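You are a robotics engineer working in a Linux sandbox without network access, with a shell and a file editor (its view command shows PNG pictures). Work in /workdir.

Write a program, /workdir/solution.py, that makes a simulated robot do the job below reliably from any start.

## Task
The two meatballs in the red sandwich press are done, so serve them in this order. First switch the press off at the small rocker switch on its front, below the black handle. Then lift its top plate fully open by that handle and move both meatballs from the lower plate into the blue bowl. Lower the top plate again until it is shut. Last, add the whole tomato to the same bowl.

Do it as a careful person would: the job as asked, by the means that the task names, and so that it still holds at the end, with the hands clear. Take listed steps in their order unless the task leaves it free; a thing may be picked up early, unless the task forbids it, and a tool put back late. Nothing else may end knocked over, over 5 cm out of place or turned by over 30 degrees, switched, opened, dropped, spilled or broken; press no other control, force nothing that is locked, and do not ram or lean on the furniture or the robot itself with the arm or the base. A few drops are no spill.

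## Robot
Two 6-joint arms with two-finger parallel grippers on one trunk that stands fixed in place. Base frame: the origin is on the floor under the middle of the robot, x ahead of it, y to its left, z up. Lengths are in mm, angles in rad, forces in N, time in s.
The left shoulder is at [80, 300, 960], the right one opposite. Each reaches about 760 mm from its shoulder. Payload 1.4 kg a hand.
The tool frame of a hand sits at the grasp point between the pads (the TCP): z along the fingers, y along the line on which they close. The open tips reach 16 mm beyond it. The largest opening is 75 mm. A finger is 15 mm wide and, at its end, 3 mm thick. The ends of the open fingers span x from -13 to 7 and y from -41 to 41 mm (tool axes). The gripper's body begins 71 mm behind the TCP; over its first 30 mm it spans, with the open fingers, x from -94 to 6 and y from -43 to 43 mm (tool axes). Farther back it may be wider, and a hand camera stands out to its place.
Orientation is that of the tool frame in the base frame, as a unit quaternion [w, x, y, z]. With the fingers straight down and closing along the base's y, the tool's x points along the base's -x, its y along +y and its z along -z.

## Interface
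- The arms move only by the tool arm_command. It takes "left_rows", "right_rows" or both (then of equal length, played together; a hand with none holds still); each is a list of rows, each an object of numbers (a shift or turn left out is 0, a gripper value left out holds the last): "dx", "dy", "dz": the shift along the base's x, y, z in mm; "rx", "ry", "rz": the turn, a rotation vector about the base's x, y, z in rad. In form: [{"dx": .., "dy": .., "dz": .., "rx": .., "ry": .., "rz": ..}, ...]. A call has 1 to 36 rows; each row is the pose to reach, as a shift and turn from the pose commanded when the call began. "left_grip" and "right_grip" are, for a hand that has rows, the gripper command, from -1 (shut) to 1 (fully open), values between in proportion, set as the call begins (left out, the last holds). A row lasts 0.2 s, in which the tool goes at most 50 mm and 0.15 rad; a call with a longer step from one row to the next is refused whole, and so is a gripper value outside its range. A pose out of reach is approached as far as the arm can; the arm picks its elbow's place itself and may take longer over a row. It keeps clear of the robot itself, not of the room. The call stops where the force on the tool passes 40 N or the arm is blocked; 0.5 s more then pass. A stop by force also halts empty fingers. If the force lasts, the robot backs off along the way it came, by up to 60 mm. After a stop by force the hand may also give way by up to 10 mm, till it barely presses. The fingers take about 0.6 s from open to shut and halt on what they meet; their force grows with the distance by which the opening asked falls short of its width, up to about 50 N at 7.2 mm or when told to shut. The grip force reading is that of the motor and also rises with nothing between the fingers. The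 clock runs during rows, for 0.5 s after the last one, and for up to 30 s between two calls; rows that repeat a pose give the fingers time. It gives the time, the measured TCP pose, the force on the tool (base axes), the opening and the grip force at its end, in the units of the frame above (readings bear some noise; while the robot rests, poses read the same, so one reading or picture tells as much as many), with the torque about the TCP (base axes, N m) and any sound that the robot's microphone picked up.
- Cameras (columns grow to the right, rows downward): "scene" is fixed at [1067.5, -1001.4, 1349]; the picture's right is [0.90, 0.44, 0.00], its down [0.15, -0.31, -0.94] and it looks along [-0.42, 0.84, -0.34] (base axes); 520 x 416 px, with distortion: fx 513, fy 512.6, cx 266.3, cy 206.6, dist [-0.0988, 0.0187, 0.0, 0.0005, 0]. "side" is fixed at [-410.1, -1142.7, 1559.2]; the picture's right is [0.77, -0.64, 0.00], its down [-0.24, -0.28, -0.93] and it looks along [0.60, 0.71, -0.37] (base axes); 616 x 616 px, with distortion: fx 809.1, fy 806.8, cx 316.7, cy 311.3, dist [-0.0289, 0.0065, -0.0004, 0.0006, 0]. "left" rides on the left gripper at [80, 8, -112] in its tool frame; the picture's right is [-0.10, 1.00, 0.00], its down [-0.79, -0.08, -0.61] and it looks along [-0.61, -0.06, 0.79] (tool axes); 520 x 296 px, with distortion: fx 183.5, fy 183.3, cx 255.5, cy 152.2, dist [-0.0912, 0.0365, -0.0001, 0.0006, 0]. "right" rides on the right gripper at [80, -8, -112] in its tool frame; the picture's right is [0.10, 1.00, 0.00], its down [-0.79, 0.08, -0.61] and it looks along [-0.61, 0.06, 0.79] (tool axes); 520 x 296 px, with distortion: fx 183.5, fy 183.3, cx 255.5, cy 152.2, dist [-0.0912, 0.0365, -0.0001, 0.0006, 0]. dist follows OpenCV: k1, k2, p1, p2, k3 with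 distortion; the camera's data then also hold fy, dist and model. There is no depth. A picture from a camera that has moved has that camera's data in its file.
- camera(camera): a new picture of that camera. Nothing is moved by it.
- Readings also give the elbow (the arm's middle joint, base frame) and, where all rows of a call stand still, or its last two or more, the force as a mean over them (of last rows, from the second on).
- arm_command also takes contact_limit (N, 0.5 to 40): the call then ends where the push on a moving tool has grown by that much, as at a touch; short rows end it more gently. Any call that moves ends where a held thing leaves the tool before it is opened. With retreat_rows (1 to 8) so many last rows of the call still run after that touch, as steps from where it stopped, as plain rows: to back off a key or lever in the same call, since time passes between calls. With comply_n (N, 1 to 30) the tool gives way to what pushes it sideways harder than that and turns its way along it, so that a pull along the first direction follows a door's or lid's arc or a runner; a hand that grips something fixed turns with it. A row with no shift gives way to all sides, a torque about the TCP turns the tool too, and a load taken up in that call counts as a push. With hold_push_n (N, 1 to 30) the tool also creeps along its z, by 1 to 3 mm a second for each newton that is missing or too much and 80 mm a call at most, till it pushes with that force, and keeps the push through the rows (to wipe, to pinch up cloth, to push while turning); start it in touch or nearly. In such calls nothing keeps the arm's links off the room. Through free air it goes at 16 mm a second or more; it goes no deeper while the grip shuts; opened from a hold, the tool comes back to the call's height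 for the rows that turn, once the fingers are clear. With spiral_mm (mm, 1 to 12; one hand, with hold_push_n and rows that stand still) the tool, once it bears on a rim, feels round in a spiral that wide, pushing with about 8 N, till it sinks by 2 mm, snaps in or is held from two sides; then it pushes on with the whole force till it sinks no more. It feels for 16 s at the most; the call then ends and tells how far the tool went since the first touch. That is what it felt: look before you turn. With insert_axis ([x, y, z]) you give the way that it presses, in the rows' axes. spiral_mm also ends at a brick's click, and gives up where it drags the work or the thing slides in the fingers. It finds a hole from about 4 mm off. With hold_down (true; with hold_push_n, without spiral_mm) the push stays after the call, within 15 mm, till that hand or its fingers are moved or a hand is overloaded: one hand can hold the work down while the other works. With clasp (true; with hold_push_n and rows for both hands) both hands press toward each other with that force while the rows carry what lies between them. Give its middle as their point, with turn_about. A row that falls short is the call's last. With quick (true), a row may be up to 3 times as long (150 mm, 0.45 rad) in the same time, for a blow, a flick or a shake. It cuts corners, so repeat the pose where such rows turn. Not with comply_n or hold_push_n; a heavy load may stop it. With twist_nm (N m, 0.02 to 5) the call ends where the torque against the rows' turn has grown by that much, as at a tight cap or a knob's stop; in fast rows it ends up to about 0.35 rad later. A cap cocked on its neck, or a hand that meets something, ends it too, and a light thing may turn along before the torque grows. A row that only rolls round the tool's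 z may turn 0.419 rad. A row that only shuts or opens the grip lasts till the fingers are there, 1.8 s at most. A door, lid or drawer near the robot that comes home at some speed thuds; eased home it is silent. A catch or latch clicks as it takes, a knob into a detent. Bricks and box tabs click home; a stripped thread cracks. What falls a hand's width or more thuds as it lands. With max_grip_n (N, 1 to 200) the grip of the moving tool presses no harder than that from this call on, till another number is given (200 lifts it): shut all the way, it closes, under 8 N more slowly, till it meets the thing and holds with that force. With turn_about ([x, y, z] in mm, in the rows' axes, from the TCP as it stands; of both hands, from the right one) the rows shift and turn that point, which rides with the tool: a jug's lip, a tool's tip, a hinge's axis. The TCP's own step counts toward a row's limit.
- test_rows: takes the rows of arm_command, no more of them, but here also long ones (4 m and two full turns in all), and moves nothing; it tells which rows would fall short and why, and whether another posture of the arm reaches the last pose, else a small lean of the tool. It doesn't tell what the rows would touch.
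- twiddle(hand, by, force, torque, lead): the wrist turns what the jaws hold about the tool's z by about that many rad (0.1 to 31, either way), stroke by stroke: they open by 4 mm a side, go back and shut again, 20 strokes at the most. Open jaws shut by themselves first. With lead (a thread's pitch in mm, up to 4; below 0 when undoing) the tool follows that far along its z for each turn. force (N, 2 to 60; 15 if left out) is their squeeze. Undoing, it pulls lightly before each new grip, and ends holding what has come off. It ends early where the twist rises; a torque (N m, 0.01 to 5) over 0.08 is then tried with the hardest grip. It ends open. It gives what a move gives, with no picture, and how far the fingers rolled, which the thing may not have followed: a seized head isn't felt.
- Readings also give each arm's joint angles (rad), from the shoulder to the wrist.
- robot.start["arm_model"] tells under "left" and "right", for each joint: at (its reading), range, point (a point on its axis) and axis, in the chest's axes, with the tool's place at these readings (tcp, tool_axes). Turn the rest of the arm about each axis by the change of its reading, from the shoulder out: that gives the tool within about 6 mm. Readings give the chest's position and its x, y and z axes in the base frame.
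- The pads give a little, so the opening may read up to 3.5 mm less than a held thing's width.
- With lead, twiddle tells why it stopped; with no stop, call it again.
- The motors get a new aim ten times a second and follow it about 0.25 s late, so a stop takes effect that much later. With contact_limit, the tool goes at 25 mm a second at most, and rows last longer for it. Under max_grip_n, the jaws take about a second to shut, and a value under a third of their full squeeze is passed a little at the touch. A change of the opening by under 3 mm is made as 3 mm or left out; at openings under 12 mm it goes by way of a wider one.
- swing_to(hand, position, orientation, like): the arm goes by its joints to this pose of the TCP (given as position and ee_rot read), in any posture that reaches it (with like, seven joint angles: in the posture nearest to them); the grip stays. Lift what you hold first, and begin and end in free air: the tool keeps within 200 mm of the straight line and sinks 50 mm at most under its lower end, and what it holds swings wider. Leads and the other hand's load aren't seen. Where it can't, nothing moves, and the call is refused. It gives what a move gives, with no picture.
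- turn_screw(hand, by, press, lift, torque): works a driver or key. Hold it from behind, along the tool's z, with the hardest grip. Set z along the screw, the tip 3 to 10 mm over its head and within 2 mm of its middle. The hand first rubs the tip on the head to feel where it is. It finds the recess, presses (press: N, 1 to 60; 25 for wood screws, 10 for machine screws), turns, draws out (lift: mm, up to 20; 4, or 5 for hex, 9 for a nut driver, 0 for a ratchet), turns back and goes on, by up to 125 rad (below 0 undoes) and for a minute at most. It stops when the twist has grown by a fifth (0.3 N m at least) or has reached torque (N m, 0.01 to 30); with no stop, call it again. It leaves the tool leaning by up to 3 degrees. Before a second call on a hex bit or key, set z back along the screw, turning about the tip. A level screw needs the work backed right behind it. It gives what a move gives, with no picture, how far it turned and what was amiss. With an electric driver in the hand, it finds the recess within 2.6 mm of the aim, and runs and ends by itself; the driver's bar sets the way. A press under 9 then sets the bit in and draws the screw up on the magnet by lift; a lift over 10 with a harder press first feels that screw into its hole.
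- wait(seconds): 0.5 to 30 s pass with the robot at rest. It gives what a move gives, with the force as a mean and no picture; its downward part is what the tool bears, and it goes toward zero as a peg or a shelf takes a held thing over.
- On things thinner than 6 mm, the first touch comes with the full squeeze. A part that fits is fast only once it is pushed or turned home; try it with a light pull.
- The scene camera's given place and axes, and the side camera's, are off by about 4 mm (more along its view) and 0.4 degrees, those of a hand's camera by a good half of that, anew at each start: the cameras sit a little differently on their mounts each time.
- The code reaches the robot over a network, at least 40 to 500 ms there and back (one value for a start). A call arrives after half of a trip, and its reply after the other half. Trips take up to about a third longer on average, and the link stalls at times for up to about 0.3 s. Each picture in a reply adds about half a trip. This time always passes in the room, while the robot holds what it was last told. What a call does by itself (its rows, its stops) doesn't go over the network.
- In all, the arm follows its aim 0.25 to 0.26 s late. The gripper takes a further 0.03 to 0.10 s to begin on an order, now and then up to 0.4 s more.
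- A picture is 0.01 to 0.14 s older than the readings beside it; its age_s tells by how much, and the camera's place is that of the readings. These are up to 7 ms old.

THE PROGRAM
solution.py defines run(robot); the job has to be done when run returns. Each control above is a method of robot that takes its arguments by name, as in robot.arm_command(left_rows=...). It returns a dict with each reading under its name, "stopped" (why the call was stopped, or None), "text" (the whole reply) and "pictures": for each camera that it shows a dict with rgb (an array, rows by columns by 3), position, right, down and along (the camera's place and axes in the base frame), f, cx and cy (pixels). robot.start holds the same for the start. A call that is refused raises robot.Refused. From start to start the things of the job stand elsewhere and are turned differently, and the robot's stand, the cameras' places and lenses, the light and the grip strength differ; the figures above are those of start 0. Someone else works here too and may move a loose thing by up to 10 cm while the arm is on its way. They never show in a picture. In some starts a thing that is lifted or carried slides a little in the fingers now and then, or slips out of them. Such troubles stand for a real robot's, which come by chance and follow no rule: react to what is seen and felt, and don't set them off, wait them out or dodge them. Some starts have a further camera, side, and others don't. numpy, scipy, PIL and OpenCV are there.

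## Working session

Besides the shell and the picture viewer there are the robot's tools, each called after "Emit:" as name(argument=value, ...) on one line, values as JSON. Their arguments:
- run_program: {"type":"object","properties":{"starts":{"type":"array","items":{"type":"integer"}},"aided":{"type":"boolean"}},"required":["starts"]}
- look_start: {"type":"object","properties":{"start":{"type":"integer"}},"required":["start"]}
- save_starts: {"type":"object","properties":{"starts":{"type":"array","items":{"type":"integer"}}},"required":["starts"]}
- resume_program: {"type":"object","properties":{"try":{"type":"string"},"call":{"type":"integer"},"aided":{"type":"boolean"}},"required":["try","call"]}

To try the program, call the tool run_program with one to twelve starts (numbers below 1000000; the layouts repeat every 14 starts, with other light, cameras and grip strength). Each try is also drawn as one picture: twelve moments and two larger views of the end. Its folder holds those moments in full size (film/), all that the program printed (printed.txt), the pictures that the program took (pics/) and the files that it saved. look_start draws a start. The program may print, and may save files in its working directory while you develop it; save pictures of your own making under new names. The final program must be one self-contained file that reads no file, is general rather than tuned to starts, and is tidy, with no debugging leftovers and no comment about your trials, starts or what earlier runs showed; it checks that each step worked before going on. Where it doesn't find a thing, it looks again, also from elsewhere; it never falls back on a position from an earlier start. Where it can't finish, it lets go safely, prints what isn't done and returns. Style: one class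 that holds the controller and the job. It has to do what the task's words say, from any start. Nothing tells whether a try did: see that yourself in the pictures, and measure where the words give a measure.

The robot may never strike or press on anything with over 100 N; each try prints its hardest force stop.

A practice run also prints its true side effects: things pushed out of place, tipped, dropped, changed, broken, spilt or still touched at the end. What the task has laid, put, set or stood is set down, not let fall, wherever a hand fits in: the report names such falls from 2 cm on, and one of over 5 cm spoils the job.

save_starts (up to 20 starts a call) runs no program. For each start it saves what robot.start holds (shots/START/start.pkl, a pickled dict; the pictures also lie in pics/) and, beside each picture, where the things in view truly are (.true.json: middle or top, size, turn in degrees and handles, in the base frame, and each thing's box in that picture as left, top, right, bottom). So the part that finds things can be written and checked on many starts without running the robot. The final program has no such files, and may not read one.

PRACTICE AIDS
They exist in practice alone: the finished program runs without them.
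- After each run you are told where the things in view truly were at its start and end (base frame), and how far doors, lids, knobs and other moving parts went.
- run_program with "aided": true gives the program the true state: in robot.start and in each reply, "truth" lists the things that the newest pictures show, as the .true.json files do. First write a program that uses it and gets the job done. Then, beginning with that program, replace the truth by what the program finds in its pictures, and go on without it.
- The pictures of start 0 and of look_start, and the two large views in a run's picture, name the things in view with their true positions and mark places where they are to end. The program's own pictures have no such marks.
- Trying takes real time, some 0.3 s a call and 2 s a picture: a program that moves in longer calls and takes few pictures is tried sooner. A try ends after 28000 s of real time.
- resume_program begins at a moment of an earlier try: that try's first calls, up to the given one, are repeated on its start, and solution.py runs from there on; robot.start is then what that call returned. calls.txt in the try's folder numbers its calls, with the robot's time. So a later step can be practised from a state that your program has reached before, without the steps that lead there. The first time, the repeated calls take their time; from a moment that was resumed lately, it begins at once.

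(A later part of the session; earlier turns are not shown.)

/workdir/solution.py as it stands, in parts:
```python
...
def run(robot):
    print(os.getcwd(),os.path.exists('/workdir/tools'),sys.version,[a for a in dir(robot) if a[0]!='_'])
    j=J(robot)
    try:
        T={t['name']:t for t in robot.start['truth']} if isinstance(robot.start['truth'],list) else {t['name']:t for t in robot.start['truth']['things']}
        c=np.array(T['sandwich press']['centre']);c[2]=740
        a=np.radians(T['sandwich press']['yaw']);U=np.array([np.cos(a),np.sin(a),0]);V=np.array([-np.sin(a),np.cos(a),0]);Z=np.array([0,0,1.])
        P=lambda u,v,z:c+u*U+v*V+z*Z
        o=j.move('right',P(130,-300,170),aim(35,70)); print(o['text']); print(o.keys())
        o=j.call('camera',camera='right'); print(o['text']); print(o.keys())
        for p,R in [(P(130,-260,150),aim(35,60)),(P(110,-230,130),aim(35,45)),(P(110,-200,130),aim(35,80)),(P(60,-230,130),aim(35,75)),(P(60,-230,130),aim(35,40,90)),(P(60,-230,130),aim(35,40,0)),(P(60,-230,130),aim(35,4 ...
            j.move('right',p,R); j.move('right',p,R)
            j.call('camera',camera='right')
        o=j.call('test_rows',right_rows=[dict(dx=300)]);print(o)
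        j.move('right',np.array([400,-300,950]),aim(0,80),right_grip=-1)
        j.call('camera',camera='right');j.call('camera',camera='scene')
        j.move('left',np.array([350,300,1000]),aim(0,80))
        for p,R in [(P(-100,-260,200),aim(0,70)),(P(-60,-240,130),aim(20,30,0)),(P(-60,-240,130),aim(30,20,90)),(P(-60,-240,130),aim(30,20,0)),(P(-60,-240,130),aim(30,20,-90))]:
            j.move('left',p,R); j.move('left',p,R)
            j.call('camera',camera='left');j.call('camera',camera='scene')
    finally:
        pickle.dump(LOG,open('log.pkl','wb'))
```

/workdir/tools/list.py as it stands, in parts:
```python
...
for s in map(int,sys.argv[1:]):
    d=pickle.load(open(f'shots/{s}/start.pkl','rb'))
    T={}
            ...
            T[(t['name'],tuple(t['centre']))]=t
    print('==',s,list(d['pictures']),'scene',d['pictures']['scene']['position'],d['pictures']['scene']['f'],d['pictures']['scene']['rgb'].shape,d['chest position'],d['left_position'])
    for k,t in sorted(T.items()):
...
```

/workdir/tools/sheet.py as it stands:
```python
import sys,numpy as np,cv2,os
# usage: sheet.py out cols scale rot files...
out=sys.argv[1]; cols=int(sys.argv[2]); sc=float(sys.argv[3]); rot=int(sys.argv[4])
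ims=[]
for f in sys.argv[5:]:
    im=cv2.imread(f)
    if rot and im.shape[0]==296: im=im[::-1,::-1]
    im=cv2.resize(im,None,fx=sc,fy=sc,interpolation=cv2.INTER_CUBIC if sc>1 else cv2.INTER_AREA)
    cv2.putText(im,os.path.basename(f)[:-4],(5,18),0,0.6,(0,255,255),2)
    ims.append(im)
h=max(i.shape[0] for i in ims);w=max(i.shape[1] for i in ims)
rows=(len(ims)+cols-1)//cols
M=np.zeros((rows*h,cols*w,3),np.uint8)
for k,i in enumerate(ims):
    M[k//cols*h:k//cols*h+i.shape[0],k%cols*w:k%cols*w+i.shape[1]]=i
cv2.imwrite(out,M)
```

View /workdir/v/m1.png

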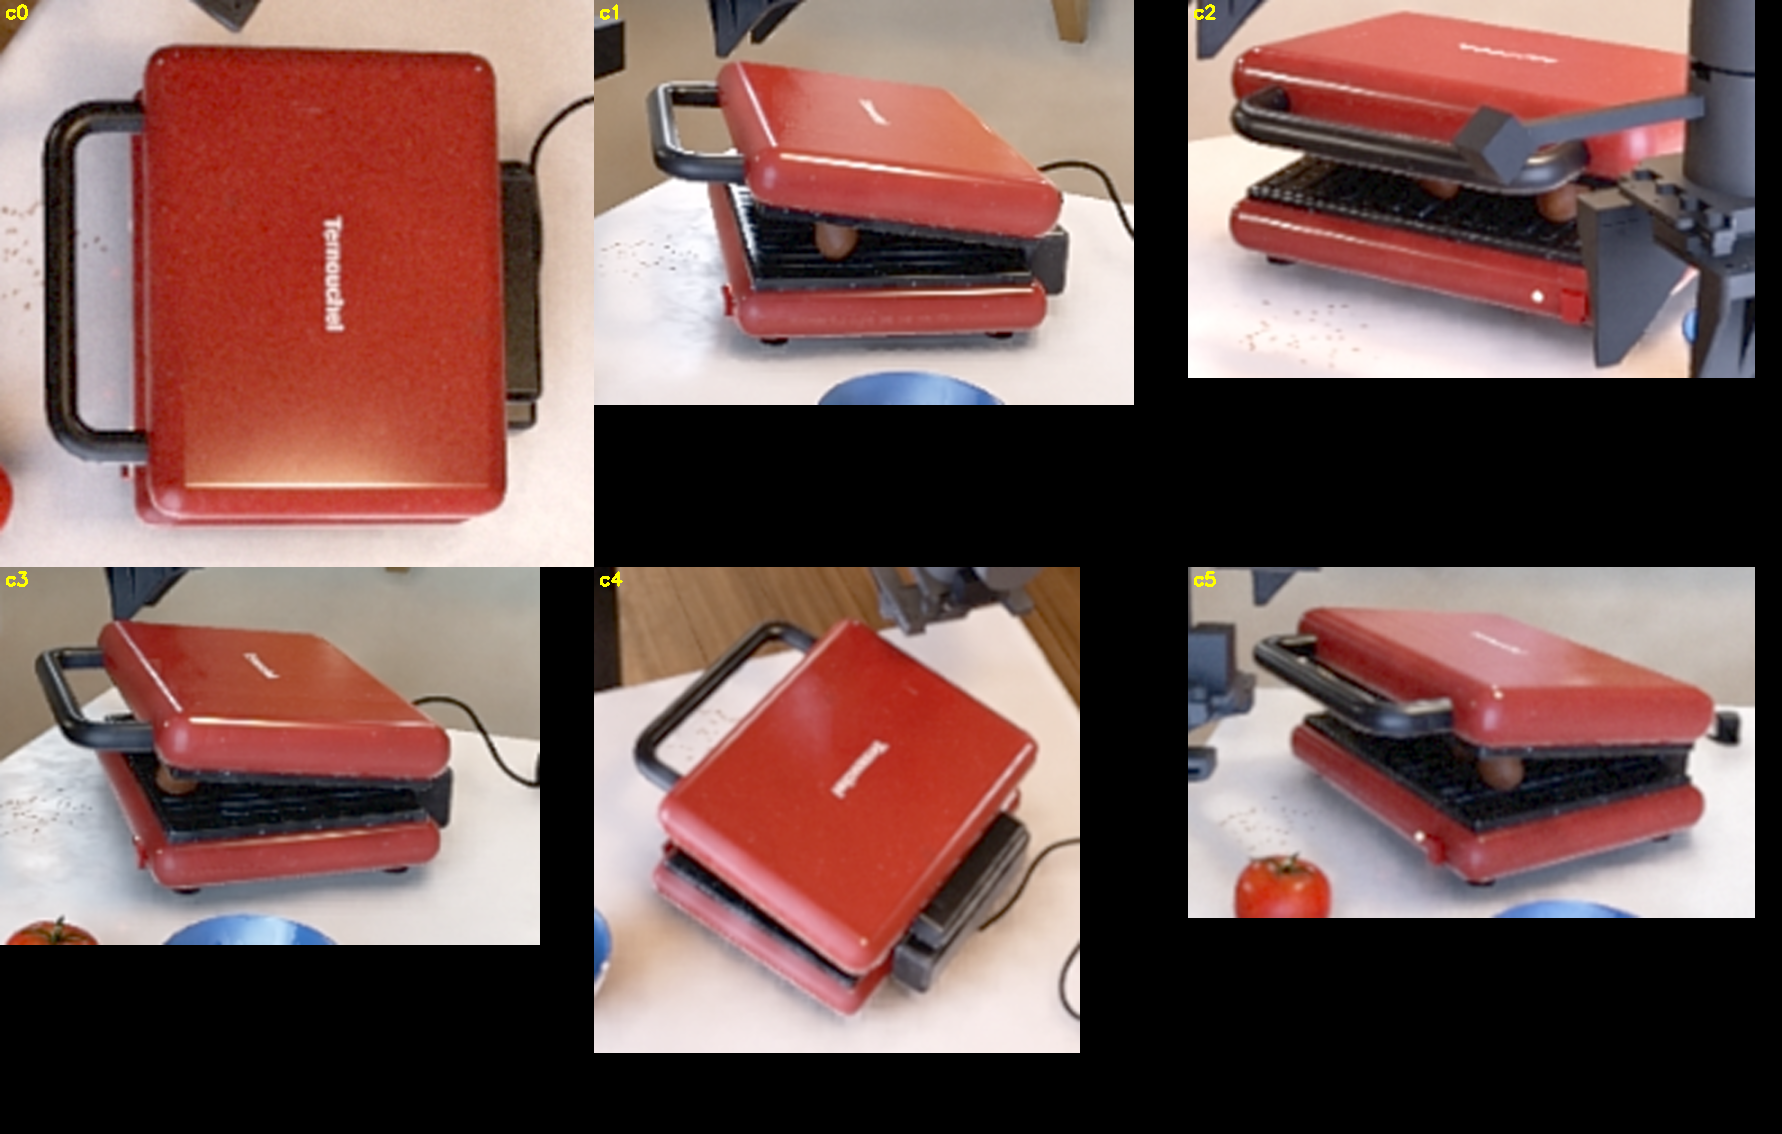

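```bash
cd /workdir; python3 - <<'E'
import pickle,cv2,numpy as np
def grid(im,x0,y0,sc):
    im=(255*(im/255.)**0.55).astype(np.uint8)
    im=cv2.resize(im,None,fx=sc,fy=sc,interpolation=cv2.INTER_CUBIC)
    for x in range((x0//20+1)*20,x0+im.shape[1]//sc,20):
        X=int((x-x0+.5)*sc); cv2.line(im,(X,0),(X,8),(0,255,255),1); cv2.putText(im,str(x),(X-12,20),0,0.4,(0,255,255),1)
        for y in range((y0//20+1)*20,y0+im.shape[0]//sc,20):
            Y=int((y-y0+.5)*sc); cv2.circle(im,(X,Y),1,(0,255,0),-1); cv2.putText(im,str(y),(0,Y+4),0,0.4,(0,255,255),1)
    return im
a=cv2.imread('runs/002_start1/pics/023_right.png')[110:,100:400]
b=cv2.imread('runs/002_start1/pics/037_right.png')[110:,100:400]
cv2.imwrite('v/m1.png',np.vstack([grid(a,100,110,4),grid(b,100,110,4)]))
ims=[]
for s,c,box in [(13,'scene',(60,150,240,350)),(4,'side',(310,210,510,440)),(5,'scene',(290,90,490,350)),(1,'side',(440,110,616,300))]:
    d=pickle.load(open(f'shots/{s}/start.pkl','rb'))
    im=d['pictures'][c]['rgb'][box[1]:box[3],box[0]:box[2],::-1]
    cv2.imwrite(f'v/c{len(ims)}.png',grid(im,box[0],box[1],3)); ims.append(im)
E
python3 tools/sheet.py v/m2.png 2 1 0 v/c[0-3].png
```

```text
(no output)
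```

View /workdir/v/m1.png

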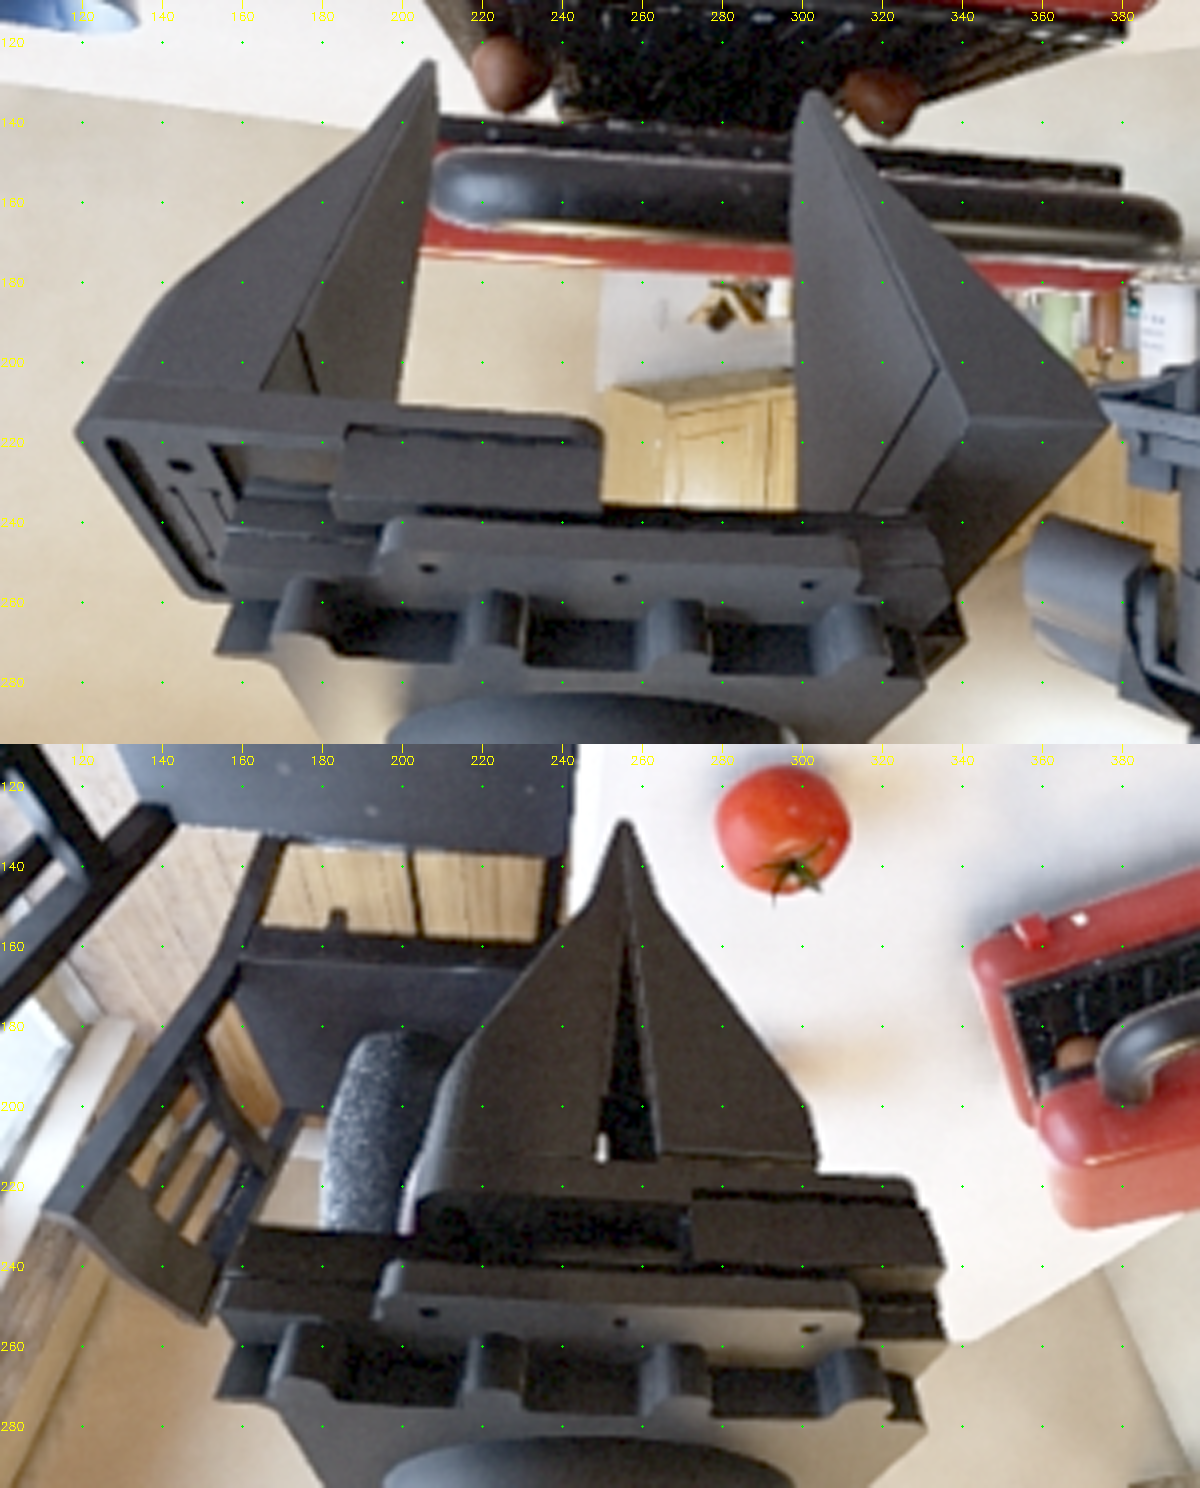

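View /workdir/v/m2.png

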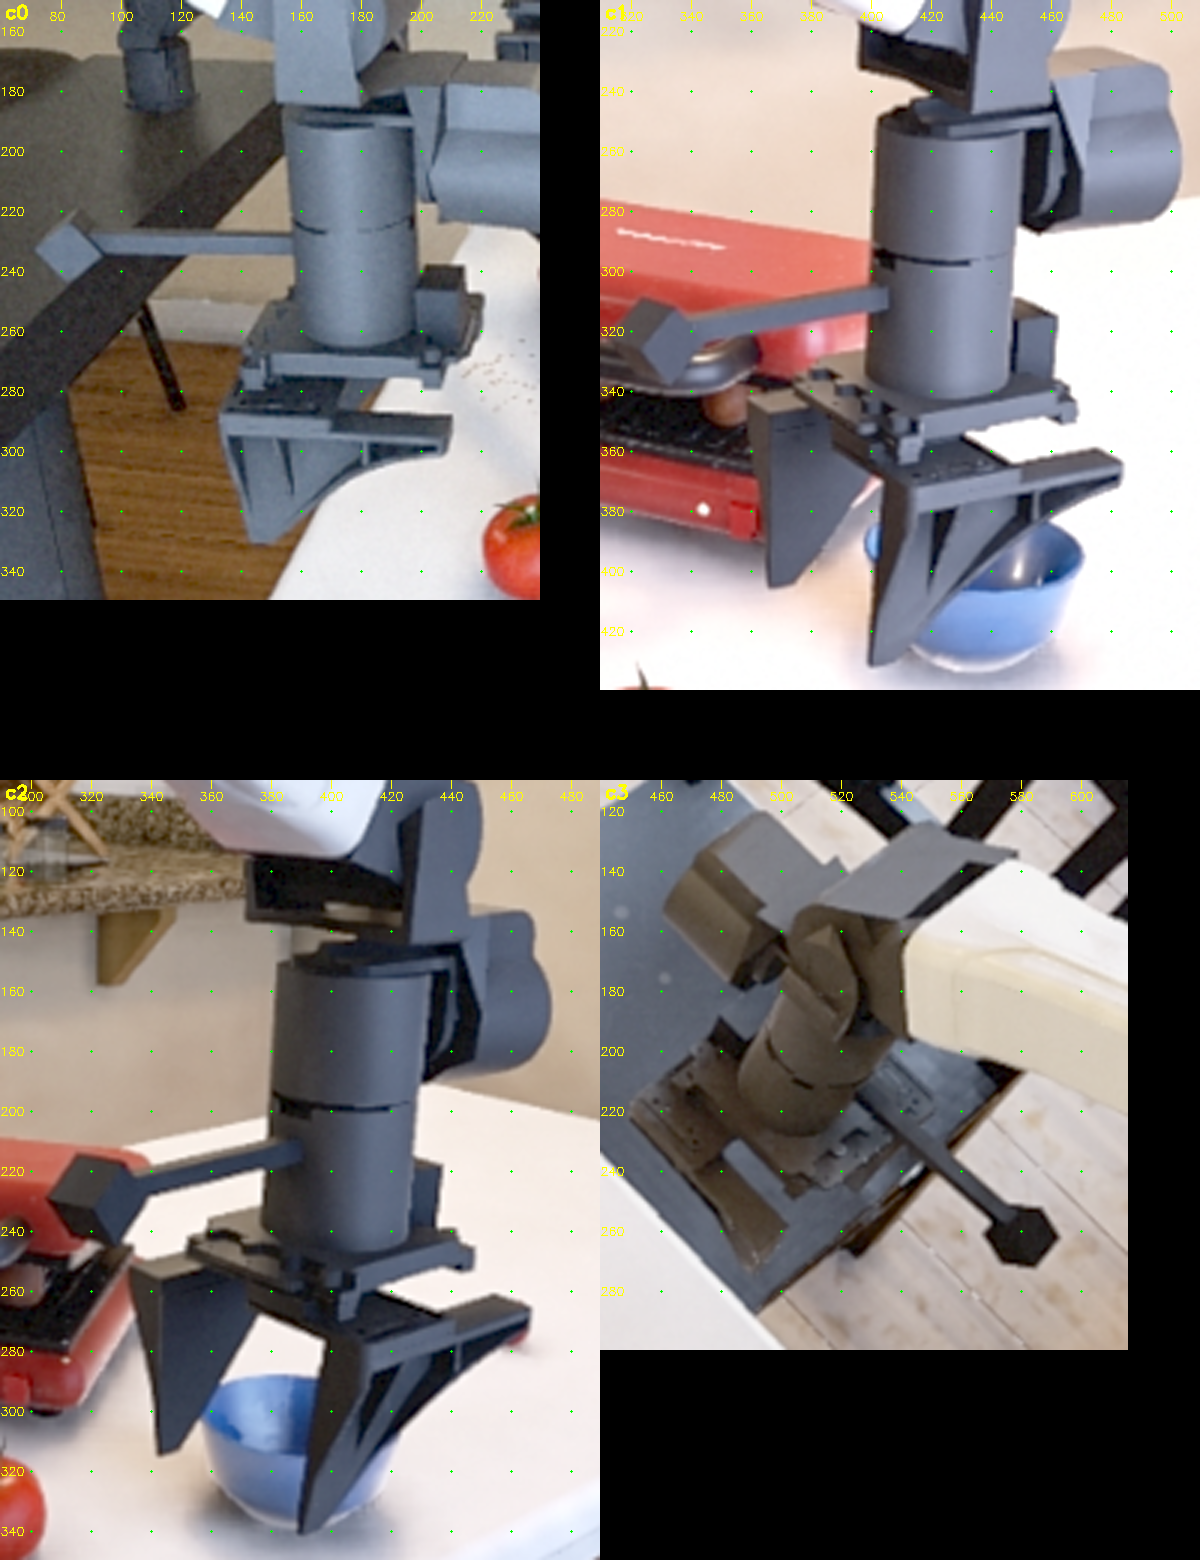

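```bash
cd /workdir; mkdir -p dev; cat > dev/geo.py <<'E'
import itertools
import numpy as np, cv2
from scipy.spatial.transform import Rotation
from scipy.ndimage import map_coordinates

def unit(v):
    v=np.asarray(v,float); return v/np.maximum(np.linalg.norm(v,axis=-1,keepdims=True),1e-9)
def turn(w): return Rotation.from_rotvec(w).as_matrix()
def turn_of(R): return Rotation.from_matrix(R).as_rotvec()
def frame(R=np.eye(3),p=(0,0,0)):
    T=np.eye(4); T[:3,:3]=R; T[:3,3]=p; return T
def inv(T): return frame(T[:3,:3].T,-T[:3,:3].T@T[:3,3])
def apply(T,p): return np.asarray(p,float)@T[:3,:3].T+T[:3,3]
def cam_frame(pic):
    R=np.column_stack([pic['right'],pic['down'],pic['along']])
    return frame(Rotation.from_matrix(R).as_matrix(),pic['position'])
def read_pose(o,h):
    q=o[h+'_ee_rot']; return frame(Rotation.from_quat([q[1],q[2],q[3],q[0]]).as_matrix(),o[h+'_position'])
def project(pic,p):
    p=np.asarray(p,float)
    z=np.maximum(p[...,2],1e-3); x=np.clip(p[...,0]/z,-4,4); y=np.clip(p[...,1]/z,-4,4)
    k1,k2,p1,p2,k3=pic.get('dist',np.zeros(5)); r=x*x+y*y; g=1+r*(k1+r*(k2+r*k3))
    return np.stack([pic['f']*(x*g+2*p1*x*y+p2*(r+2*x*x))+pic['cx'],pic.get('fy',pic['f'])*(y*g+p1*(r+2*y*y)+2*p2*x*y)+pic['cy']],-1)
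def rays(pic,px):
    px=np.asarray(px,float); f=np.array([pic['f'],pic.get('fy',pic['f'])])
    d=np.concatenate([(px-[pic['cx'],pic['cy']])/f,np.ones(px.shape[:-1]+(1,))],-1)
    for _ in range(25): d[...,:2]+=0.7*(px-project(pic,d))/f
    return unit(d)
def triangulate(C,D):
    A=np.eye(3)-D[:,:,None]*D[:,None,:]
    return np.linalg.solve(A.sum(0),np.einsum('nij,nj->i',A,C))
E
python3 - <<'E'
import sys;sys.path.insert(0,'dev')
from geo import *
import pickle
L=pickle.load(open('runs/002_start1/log.pkl','rb'))
np.set_printoptions(precision=3,suppress=True)
s=L[0][2]
for h in('left','right'):
    print(h,inv(read_pose(s,h))@cam_frame(s['pictures'][h]))
print(inv(read_pose(L[19][2],'right'))@cam_frame(L[20][2]['pictures']['right']))
pic=s['pictures']['right'];M=inv(read_pose(s,'right'))@cam_frame(pic)
for name,a,b,sg in [('tipA',(207,124.5),(255,128.5),-1),('tipB',(302,132),(256,128.5),1),('rootA',(118,217),(200,226),-1),('rootA2',(127,203),(206,211),-1),('rootB',(377,214),(304,213),1),('rootBin',(340,213),(265,211),1),('kneeA',(141,184),(212,189),-1),('knee2A',(186,148),(245,151),-1),('rack',(249,217),(329,221),-1),('low',(147,258),(205,262),-1)]:
    D=np.array([M[:3,:3]@rays(pic,a),M[:3,:3]@rays(pic,b)]);C=np.array([M[:3,3]-[0,sg*37.5,0],M[:3,3]])
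    print(name,triangulate(C,D))
for name,a,y in [('innerA far',(199,210),-37.5),('innerA tip far',(209,135),-37.5),('innerB tip far',(298,142),37.5),('innerB far',(299,235),37.5),('innerB near',(334,202),37.5)]:
    d=M[:3,:3]@rays(pic,a);print(name,M[:3,3]+d*(y-M[1,3])/d[1])
print(project(pic,apply(inv(M),[[0,0,0],[0,0,16],[7,0,16],[-8,0,16]])))
E
```

```text
left [[  -0.098   -0.786   -0.61    79.724]
 [   0.995   -0.078   -0.059    7.505]
 [  -0.002   -0.613    0.79  -111.804]
 [   0.       0.       0.       1.   ]]
right [[   0.098   -0.787   -0.61    80.051]
 [   0.995    0.078    0.06    -7.173]
 [   0.001   -0.612    0.79  -112.38 ]
 [   0.       0.       0.       1.   ]]
[[   0.097   -0.787   -0.609   78.928]
 [   0.995    0.077    0.06    -7.034]
 [  -0.      -0.612    0.791 -112.367]
 [   0.       0.       0.       1.   ]]
tipA [ 7.083 -0.466 12.579]
tipB [ 6.242  0.425 14.601]
rootA [  2.518 -24.606 -68.501]
rootA2 [  4.814 -23.034 -62.169]
rootB [  8.623  22.637 -62.648]
rootBin [  6.301   4.595 -61.131]
kneeA [  4.391 -22.684 -49.   ]
knee2A [  8.245  -6.918 -19.72 ]
rack [  7.063  34.55  -65.831]
low [-49.384 -27.407 -65.243]
innerA far [-39.074 -37.5   -33.167]
innerA tip far [ -4.154 -37.5    15.074]
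innerB tip far [-4.505 37.5   16.145]
innerB far [-45.874  37.5   -45.001]
innerB near [ 12.101  37.5   -58.643]
[[254.656 145.165]
 [254.744 133.852]
 [255.585 126.454]
 [253.84  141.829]]
```

```bash
cd /workdir; cat > dev/vis.py <<'E'
from geo import *
PRM=dict(bw=150,bf=-131.5,bb=98.5,b0=8,b1=48,br=18, lw=150,lf=-131.5,lb=98.5,l0=76,l1=120,lr=18,
         hv=-183,hz=85,hu=106,hr=10, pw=135,pf=-117,pb=85,p1=62, q0=64, su=110.3,sw=8,sh=11,sv=-137, lu=88,lz=28,lv=-132)
HINGE=np.array([0,118.,71.])
def lid_frame(a):
    return frame(p=HINGE)@frame(turn([-a,0,0]))@frame(p=-HINGE)
def box(lo,hi,r,T=np.eye(4)):
    lo,hi=np.array(lo,float),np.array(hi,float)
    return T@frame(p=(lo+hi)/2),np.maximum((hi-lo)/2-r,0),r
def rod(a,b,r,T):
    a,b=np.array(a,float),np.array(b,float); d=b-a
    return T@frame(turn([0,0,np.arctan2(d[1],d[0])]),(a+b)/2),np.array([np.linalg.norm(d)/2,0,0]),r
def press_parts(a,P=PRM):
    L=lid_frame(a); k=globals().get('BEND',16)
    hu,hv,hz,hr=P['hu'],P['hv'],P['hz'],P['hr']
    parts={'base':box((-P['bw'],P['bf'],P['b0']),(P['bw'],P['bb'],P['b1']),P['br']),
     'lid':box((-P['lw'],P['lf'],P['l0']),(P['lw'],P['lb'],P['l1']),P['lr'],L),
     'rocker':box((P['su']-P['sw'],P['sv'],28-P['sh']),(P['su']+P['sw'],-125,28+P['sh']),1),
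     'plate':box((-P['pw'],P['pf'],P['b1']-4),(P['pw'],P['pb'],P['p1']),1),
     'top plate':box((-P['pw'],P['pf'],P['q0']),(P['pw'],P['pb'],P['l0']+4),1,L),
     'hinge':box((-85,92,38),(85,131,82),4),
     'bar':rod((-hu+k,hv,hz),(hu-k,hv,hz),hr,L)}
    for s in(-1,1):
        parts[f'bend{s}']=rod((s*(hu-k),hv,hz),(s*hu,hv+k,hz),hr,L)
        parts[f'leg{s}']=rod((s*hu,hv+k,hz),(s*hu,-125,hz),hr,L)
    return parts
RED=('base','lid','rocker')
def gap(part,p):
    T,half,r=part; q=np.abs((p-T[:3,3])@T[:3,:3])-half
    return np.linalg.norm(np.maximum(q,0),axis=-1)+np.minimum(q.max(-1),0)-r
def ray_gap(part,C,D,lo,hi):
    T,half,r=part; c=(C-T[:3,3])@T[:3,:3]; d=D@T[:3,:3]
    lo=np.zeros(len(D))+lo;hi=np.zeros(len(D))+hi
    for _ in range(10):
        t=(lo+hi)/2; p=c+d*t[:,None]; e=p-np.clip(p,-half,half); far=(e*d).sum(1)>0
        hi=np.where(far,t,hi); lo=np.where(far,lo,t)
    return np.linalg.norm(e,axis=1)-r
def outline(part,C,step):
    """Points and normals of a rounded box's outline as seen from C."""
    T,half,r=part; c=(C-T[:3,3])@T[:3,:3]; X=[];N=[]
    for k in range(3):
        if half[k]<1: continue
        i,j=(k+1)%3,(k+2)%3; along=np.linspace(-half[k],half[k],int(2*half[k]/step)+2)
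        for si,sj,side in itertools.product((-1,1),repeat=3):
            m=np.array([si*half[i],sj*half[j]]); d=c[[i,j]]-m; l2=d@d
            if l2<=r*r: continue
            n=(r*d+side*np.sqrt(l2-r*r)*np.array([-d[1],d[0]]))/l2
            if n[0]*si<0 or n[1]*sj<0: continue
            x=np.zeros((len(along),3)); x[:,k]=along; x[:,[i,j]]=m+r*n; nn=np.zeros_like(x); nn[:,[i,j]]=n
            X.append(x);N.append(nn)
    if half[2]>0.01 and r>8:
        a=np.linspace(0,2*np.pi,int(6.3*r/step*1.5),endpoint=False)[:,None]
        for s in itertools.product((-1,1),repeat=3):
            m=half*s; d=c-m; l=np.linalg.norm(d); w=d/l; e=unit(np.cross(w,[.1,.2,1]))
            n=w*r/l+np.sqrt(max(1-(r/l)**2,0))*(np.cos(a)*e+np.sin(a)*np.cross(w,e))
            n=n[(n*s>=0).all(1)]; X.append(m+r*n);N.append(n)
    if not X: return np.zeros((0,3)),np.zeros((0,3))
    return apply(T,np.vstack(X)),np.vstack(N)@T[:3,:3].T
def contour(a,C,step=7,P=PRM):
    """visible outline points: X, N, kind (0 red,1 dark), on lid"""
    parts=press_parts(a,P); names=list(parts); X=[];N=[];I=[]
    for n in('base','lid','bar','leg-1','leg1'):
        x,nn=outline(parts[n],C,step); X.append(x);N.append(nn);I.append(np.full(len(x),names.index(n)))
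    X,N,I=np.vstack(X),np.vstack(N),np.concatenate(I)
    dist=np.linalg.norm(X-C,axis=1); ok=np.ones(len(X),bool); red=I<3
    Do=unit(X+N*dist[:,None]*0.006-C); Di=unit(X-N*2.-C)
    for k,n in enumerate(names):
        other=I!=k
        ok&=~(other&(ray_gap(parts[n],C,Di,0,dist)<1.))
        ok&=~(other&(ray_gap(parts[n],C,Do,0,dist)<0.))
        ok&=~(other&(red==(n in RED))&(ray_gap(parts[n],C,Do,dist,dist+500)<1.))
    return X[ok],N[ok],red[ok],(I>0)[ok],I[ok]
FINGER=np.array([(7,0,16),(-8,0,16),(7,2,16),(-8,2,16),(8,7,-20),(-30,0,-20),(-30,7,-20),(5,23,-49),(10,0,-62),(10,25,-62),(-62,0,-50),(-62,25,-66),(4,26,-70)],float)
BODY=np.array(list(itertools.product((8,-94),(-45,45),(-62,-101))),float)
def hand_mask(pic,mount,width,grow=5):
    m=np.zeros(pic['rgb'].shape[:2],np.uint8); Mi=inv(mount)
    for pts in (BODY,(FINGER+[0,width/2,0]),(FINGER+[0,width/2,0])*[1,-1,1]):
        cv2.fillConvexPoly(m,cv2.convexHull(np.round(project(pic,apply(Mi,pts))).astype(np.int32)),1)
    return cv2.dilate(m,cv2.getStructuringElement(cv2.MORPH_ELLIPSE,(2*grow+1,)*2))>0
def channels(rgb):
    im=rgb.astype(np.float32); r,g,b=im[...,0],im[...,1],im[...,2]
    red=(r-g-0.6*np.abs(g-b))
    return red, im.max(2)
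def sample(img,px): return map_coordinates(img,[px[...,1],px[...,0]],order=1,mode='nearest')
def edge_shifts(ch,hidden,px,n2,red,reach):
    """offset along n2 to best edge, and weight"""
    s=np.arange(-reach-3,reach+3.01,0.5); q=px[:,None]+n2[:,None]*s[:,None]
    R=sample(ch[0],q);V=sample(ch[1],q)
    h,w=hidden.shape
    bad=(sample(hidden.astype(np.float32),q)>0.01)|(q[...,0]<1)|(q[...,1]<1)|(q[...,0]>w-2)|(q[...,1]>h-2)
    f=np.where(red[:,None],R,-V)
    ins=lambda a:(a[:,0:-12]+a[:,2:-10]+a[:,3:-9])/3
    out=lambda a:(a[:,12:]+a[:,10:-2]+a[:,9:-3])/3
    grad=f[:,4:-8]-f[:,8:-4]
    ri,ro,vi,vo=ins(R),out(R),ins(V),out(V)
    good=np.where(red[:,None],(ri>0.25*vi+6)&(ro<0.6*ri),(vi<120)&(vo>1.3*vi+12)&(ri<0.2*vi+10))
    good&=~(bad[:,:-12]|bad[:,12:]|bad[:,6:-6])
    peak=np.zeros_like(good); peak[:,1:-1]=(grad[:,1:-1]>=grad[:,:-2])&(grad[:,1:-1]>grad[:,2:])
    s=s[6:-6]
    score=np.where(good&peak&(grad>6),np.sqrt(np.maximum(grad,0))*np.exp(-0.5*(s/reach)**2),0)
    k=np.clip(score.argmax(1),1,len(s)-2); i=np.arange(len(px))
    a,b,c=grad[i,k-1],grad[i,k],grad[i,k+1]
    off=s[k]+0.25*np.clip((a-c)/np.minimum(a-2*b+c,-1e-6),-1,1)
    return off,score[i,k]>0,~bad[:,len(bad[0])//2]
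def measure(pic,ch,hidden,K,a,reach,P=PRM,cont=None):
    """K: camera pose in press frame"""
    C=K[:3,3]; X,N,red,lid,I=cont or contour(a,C,P=P); Ki=inv(K)
    Xc=apply(Ki,X); px=project(pic,Xc); n2=unit(project(pic,apply(Ki,X+0.3*N))-px)
    off,ok,seen=edge_shifts(ch,hidden,px,n2,red,reach)
    seen&=Xc[:,2]>10; ok&=seen
    return dict(X=X,px=px,n2=n2,off=off,ok=ok,seen=seen,lid=lid,red=red,I=I)
def jac(pic,K,m,a):
    """d(offset)/d(camera turn about its centre, camera shift, lid angle), press axes"""
    X=m['X'];Ki=inv(K); G=np.stack([((project(pic,apply(Ki,X+0.1*e))-m['px'])*m['n2']).sum(1)/0.1 for e in np.eye(3)],1)
    Jw=-np.cross(X-K[:3,3],G); Ja=m['lid']*(G*np.cross([-1,0,0],X-HINGE)).sum(1)
    return np.column_stack([Jw,-G,Ja])
def fit(pic,hidden,K,a,sig=(0.1,20,0.02),reaches=(20,14,10,7,5,4,3,3),P=PRM):
    ch=channels(pic['rgb']); K0=K.copy(); K=K.copy(); a0=a
    W=1/np.array([sig[0]]*3+[sig[1]]*3+[sig[2]])**2
    for reach in reaches:
        m=measure(pic,ch,hidden,K,a,reach,P); ok=m['ok']
        if ok.sum()<15: return K,a,0,m
        J=jac(pic,K,m,a)[ok]; y=m['off'][ok]
        x0=np.r_[turn_of(K[:3,:3]@K0[:3,:3].T),K[:3,3]-K0[:3,3],a-a0]; x=np.zeros(7)
        for c in (1,0.6,0.4,0.25,0.25):
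            w=1/(1+((y-J@x)/max(c*reach*0.6,0.6))**2)**2/max(1,reach/3)**2
            x=np.linalg.solve(J.T@(J*w[:,None])+np.diag(W),J.T@(w*y)-W*x0)
        K=frame(turn(x[:3])@K[:3,:3],K[:3,3]+x[3:6]); a+=x[6]
    m['rms']=np.median(np.abs(y-J@x))*1.48
    return K,a,(np.abs(y-J@x)<1.5).sum()/max(m['seen'].sum(),1),m
def draw(pic,m,sc=3,hidden=None,crop=True):
    im=(255*(pic['rgb'][...,::-1]/255.)**0.7).astype(np.uint8)
    if hidden is not None: im[hidden]=im[hidden]*0.7+np.array([40,0,0])
    im=cv2.resize(im,None,fx=sc,fy=sc,interpolation=cv2.INTER_CUBIC)
    for p,o,n,ok,s in zip(m['px'],m['off'],m['n2'],m['ok'],m['seen']):
        if not s: continue
        q=tuple(int(v) for v in (p+.5)*sc); cv2.circle(im,q,1,(0,255,0) if ok else (255,0,255),-1)
        if ok: cv2.line(im,q,tuple(int(v) for v in (p+n*o+.5)*sc),(0,255,255),1)
    if crop and m['seen'].any():
        p=m['px'][m['seen']]; lo=np.maximum(p.min(0)-12,0).astype(int)*sc; hi=(p.max(0)+12).astype(int)*sc
        im=im[lo[1]:hi[1],lo[0]:hi[0]]
    return im
def press_frame(things):
    t=[t for t in things if t['name']=='sandwich press'][0]
    return frame(turn([0,0,np.radians(t['yaw'])]),[t['centre'][0],t['centre'][1],t['foot_top_z'][0]])
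def lid_angle(things): return np.radians([t for t in things if t['name']=='sandwich press plate'][0]['now'])
def mount_of(h):
    s=1 if h=='left' else -1
    R=np.array([[-0.0978*s,-0.7865,-0.6097],[0.9952,-0.0775*s,-0.0596*s],[0,-0.6125,0.7904]])
    return frame(Rotation.from_matrix(R).as_matrix(),[80,7.5*s,-112])
E
cat > dev/t1.py <<'E'
from vis import *
import pickle,json,time
np.set_printoptions(precision=2,suppress=True,linewidth=150)
k=0
for s,c in [(2,'side'),(15,'scene'),(4,'side'),(10,'scene'),(3,'scene'),(11,'scene')]:
    d=pickle.load(open(f'../shots/{s}/start.pkl','rb'));th=json.load(open(f'../shots/{s}/pics/000_scene.true.json'))['things']
    pic=d['pictures'][c];K0=inv(press_frame(th))@cam_frame(pic);t=time.time()
    K,a,q,m=fit(pic,np.zeros(pic['rgb'].shape[:2],bool),K0,lid_angle(th),sig=(0.01,4,0.001),reaches=(8,6,4,4))
    print(s,q,m['rms'],np.degrees(turn_of(K[:3,:3]@K0[:3,:3].T)),K[:3,3]-K0[:3,3],time.time()-t)
    cv2.imwrite(f'../v/c{k}.png',draw(pic,m));k+=1
E
cd dev; python3 t1.py; cd ..; python3 tools/sheet.py v/m1.png 3 0.85 0 v/c[0-5].png
```

```text
2 0.8643410852713178 0.6931143066051776 [0.14 0.12 0.27] [ 1.18 -0.41  9.43] 0.08694052696228027
15 0.9015748031496063 0.4067672020129279 [-0.01 -0.19  0.06] [ 7.66 -0.65  0.07] 0.07436728477478027
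4 0.5902439024390244 0.5124270840834539 [ 0.19 -0.25  0.28] [ 0.89 -3.04 -0.46] 0.07928085327148438
10 0.9456066945606695 0.3719761013410694 [-0.2  -0.18 -0.36] [ 8.68 -0.81 -1.29] 0.07253336906433105
3 0.918918918918919 0.8733693953767465 [ 0.35 -0.02 -0.04] [5.64 2.4  5.98] 0.07121849060058594
11 0.9822222222222222 0.4580086538441961 [0.16 0.23 0.18] [ 6.82 -4.02  3.39] 0.07316160202026367
```

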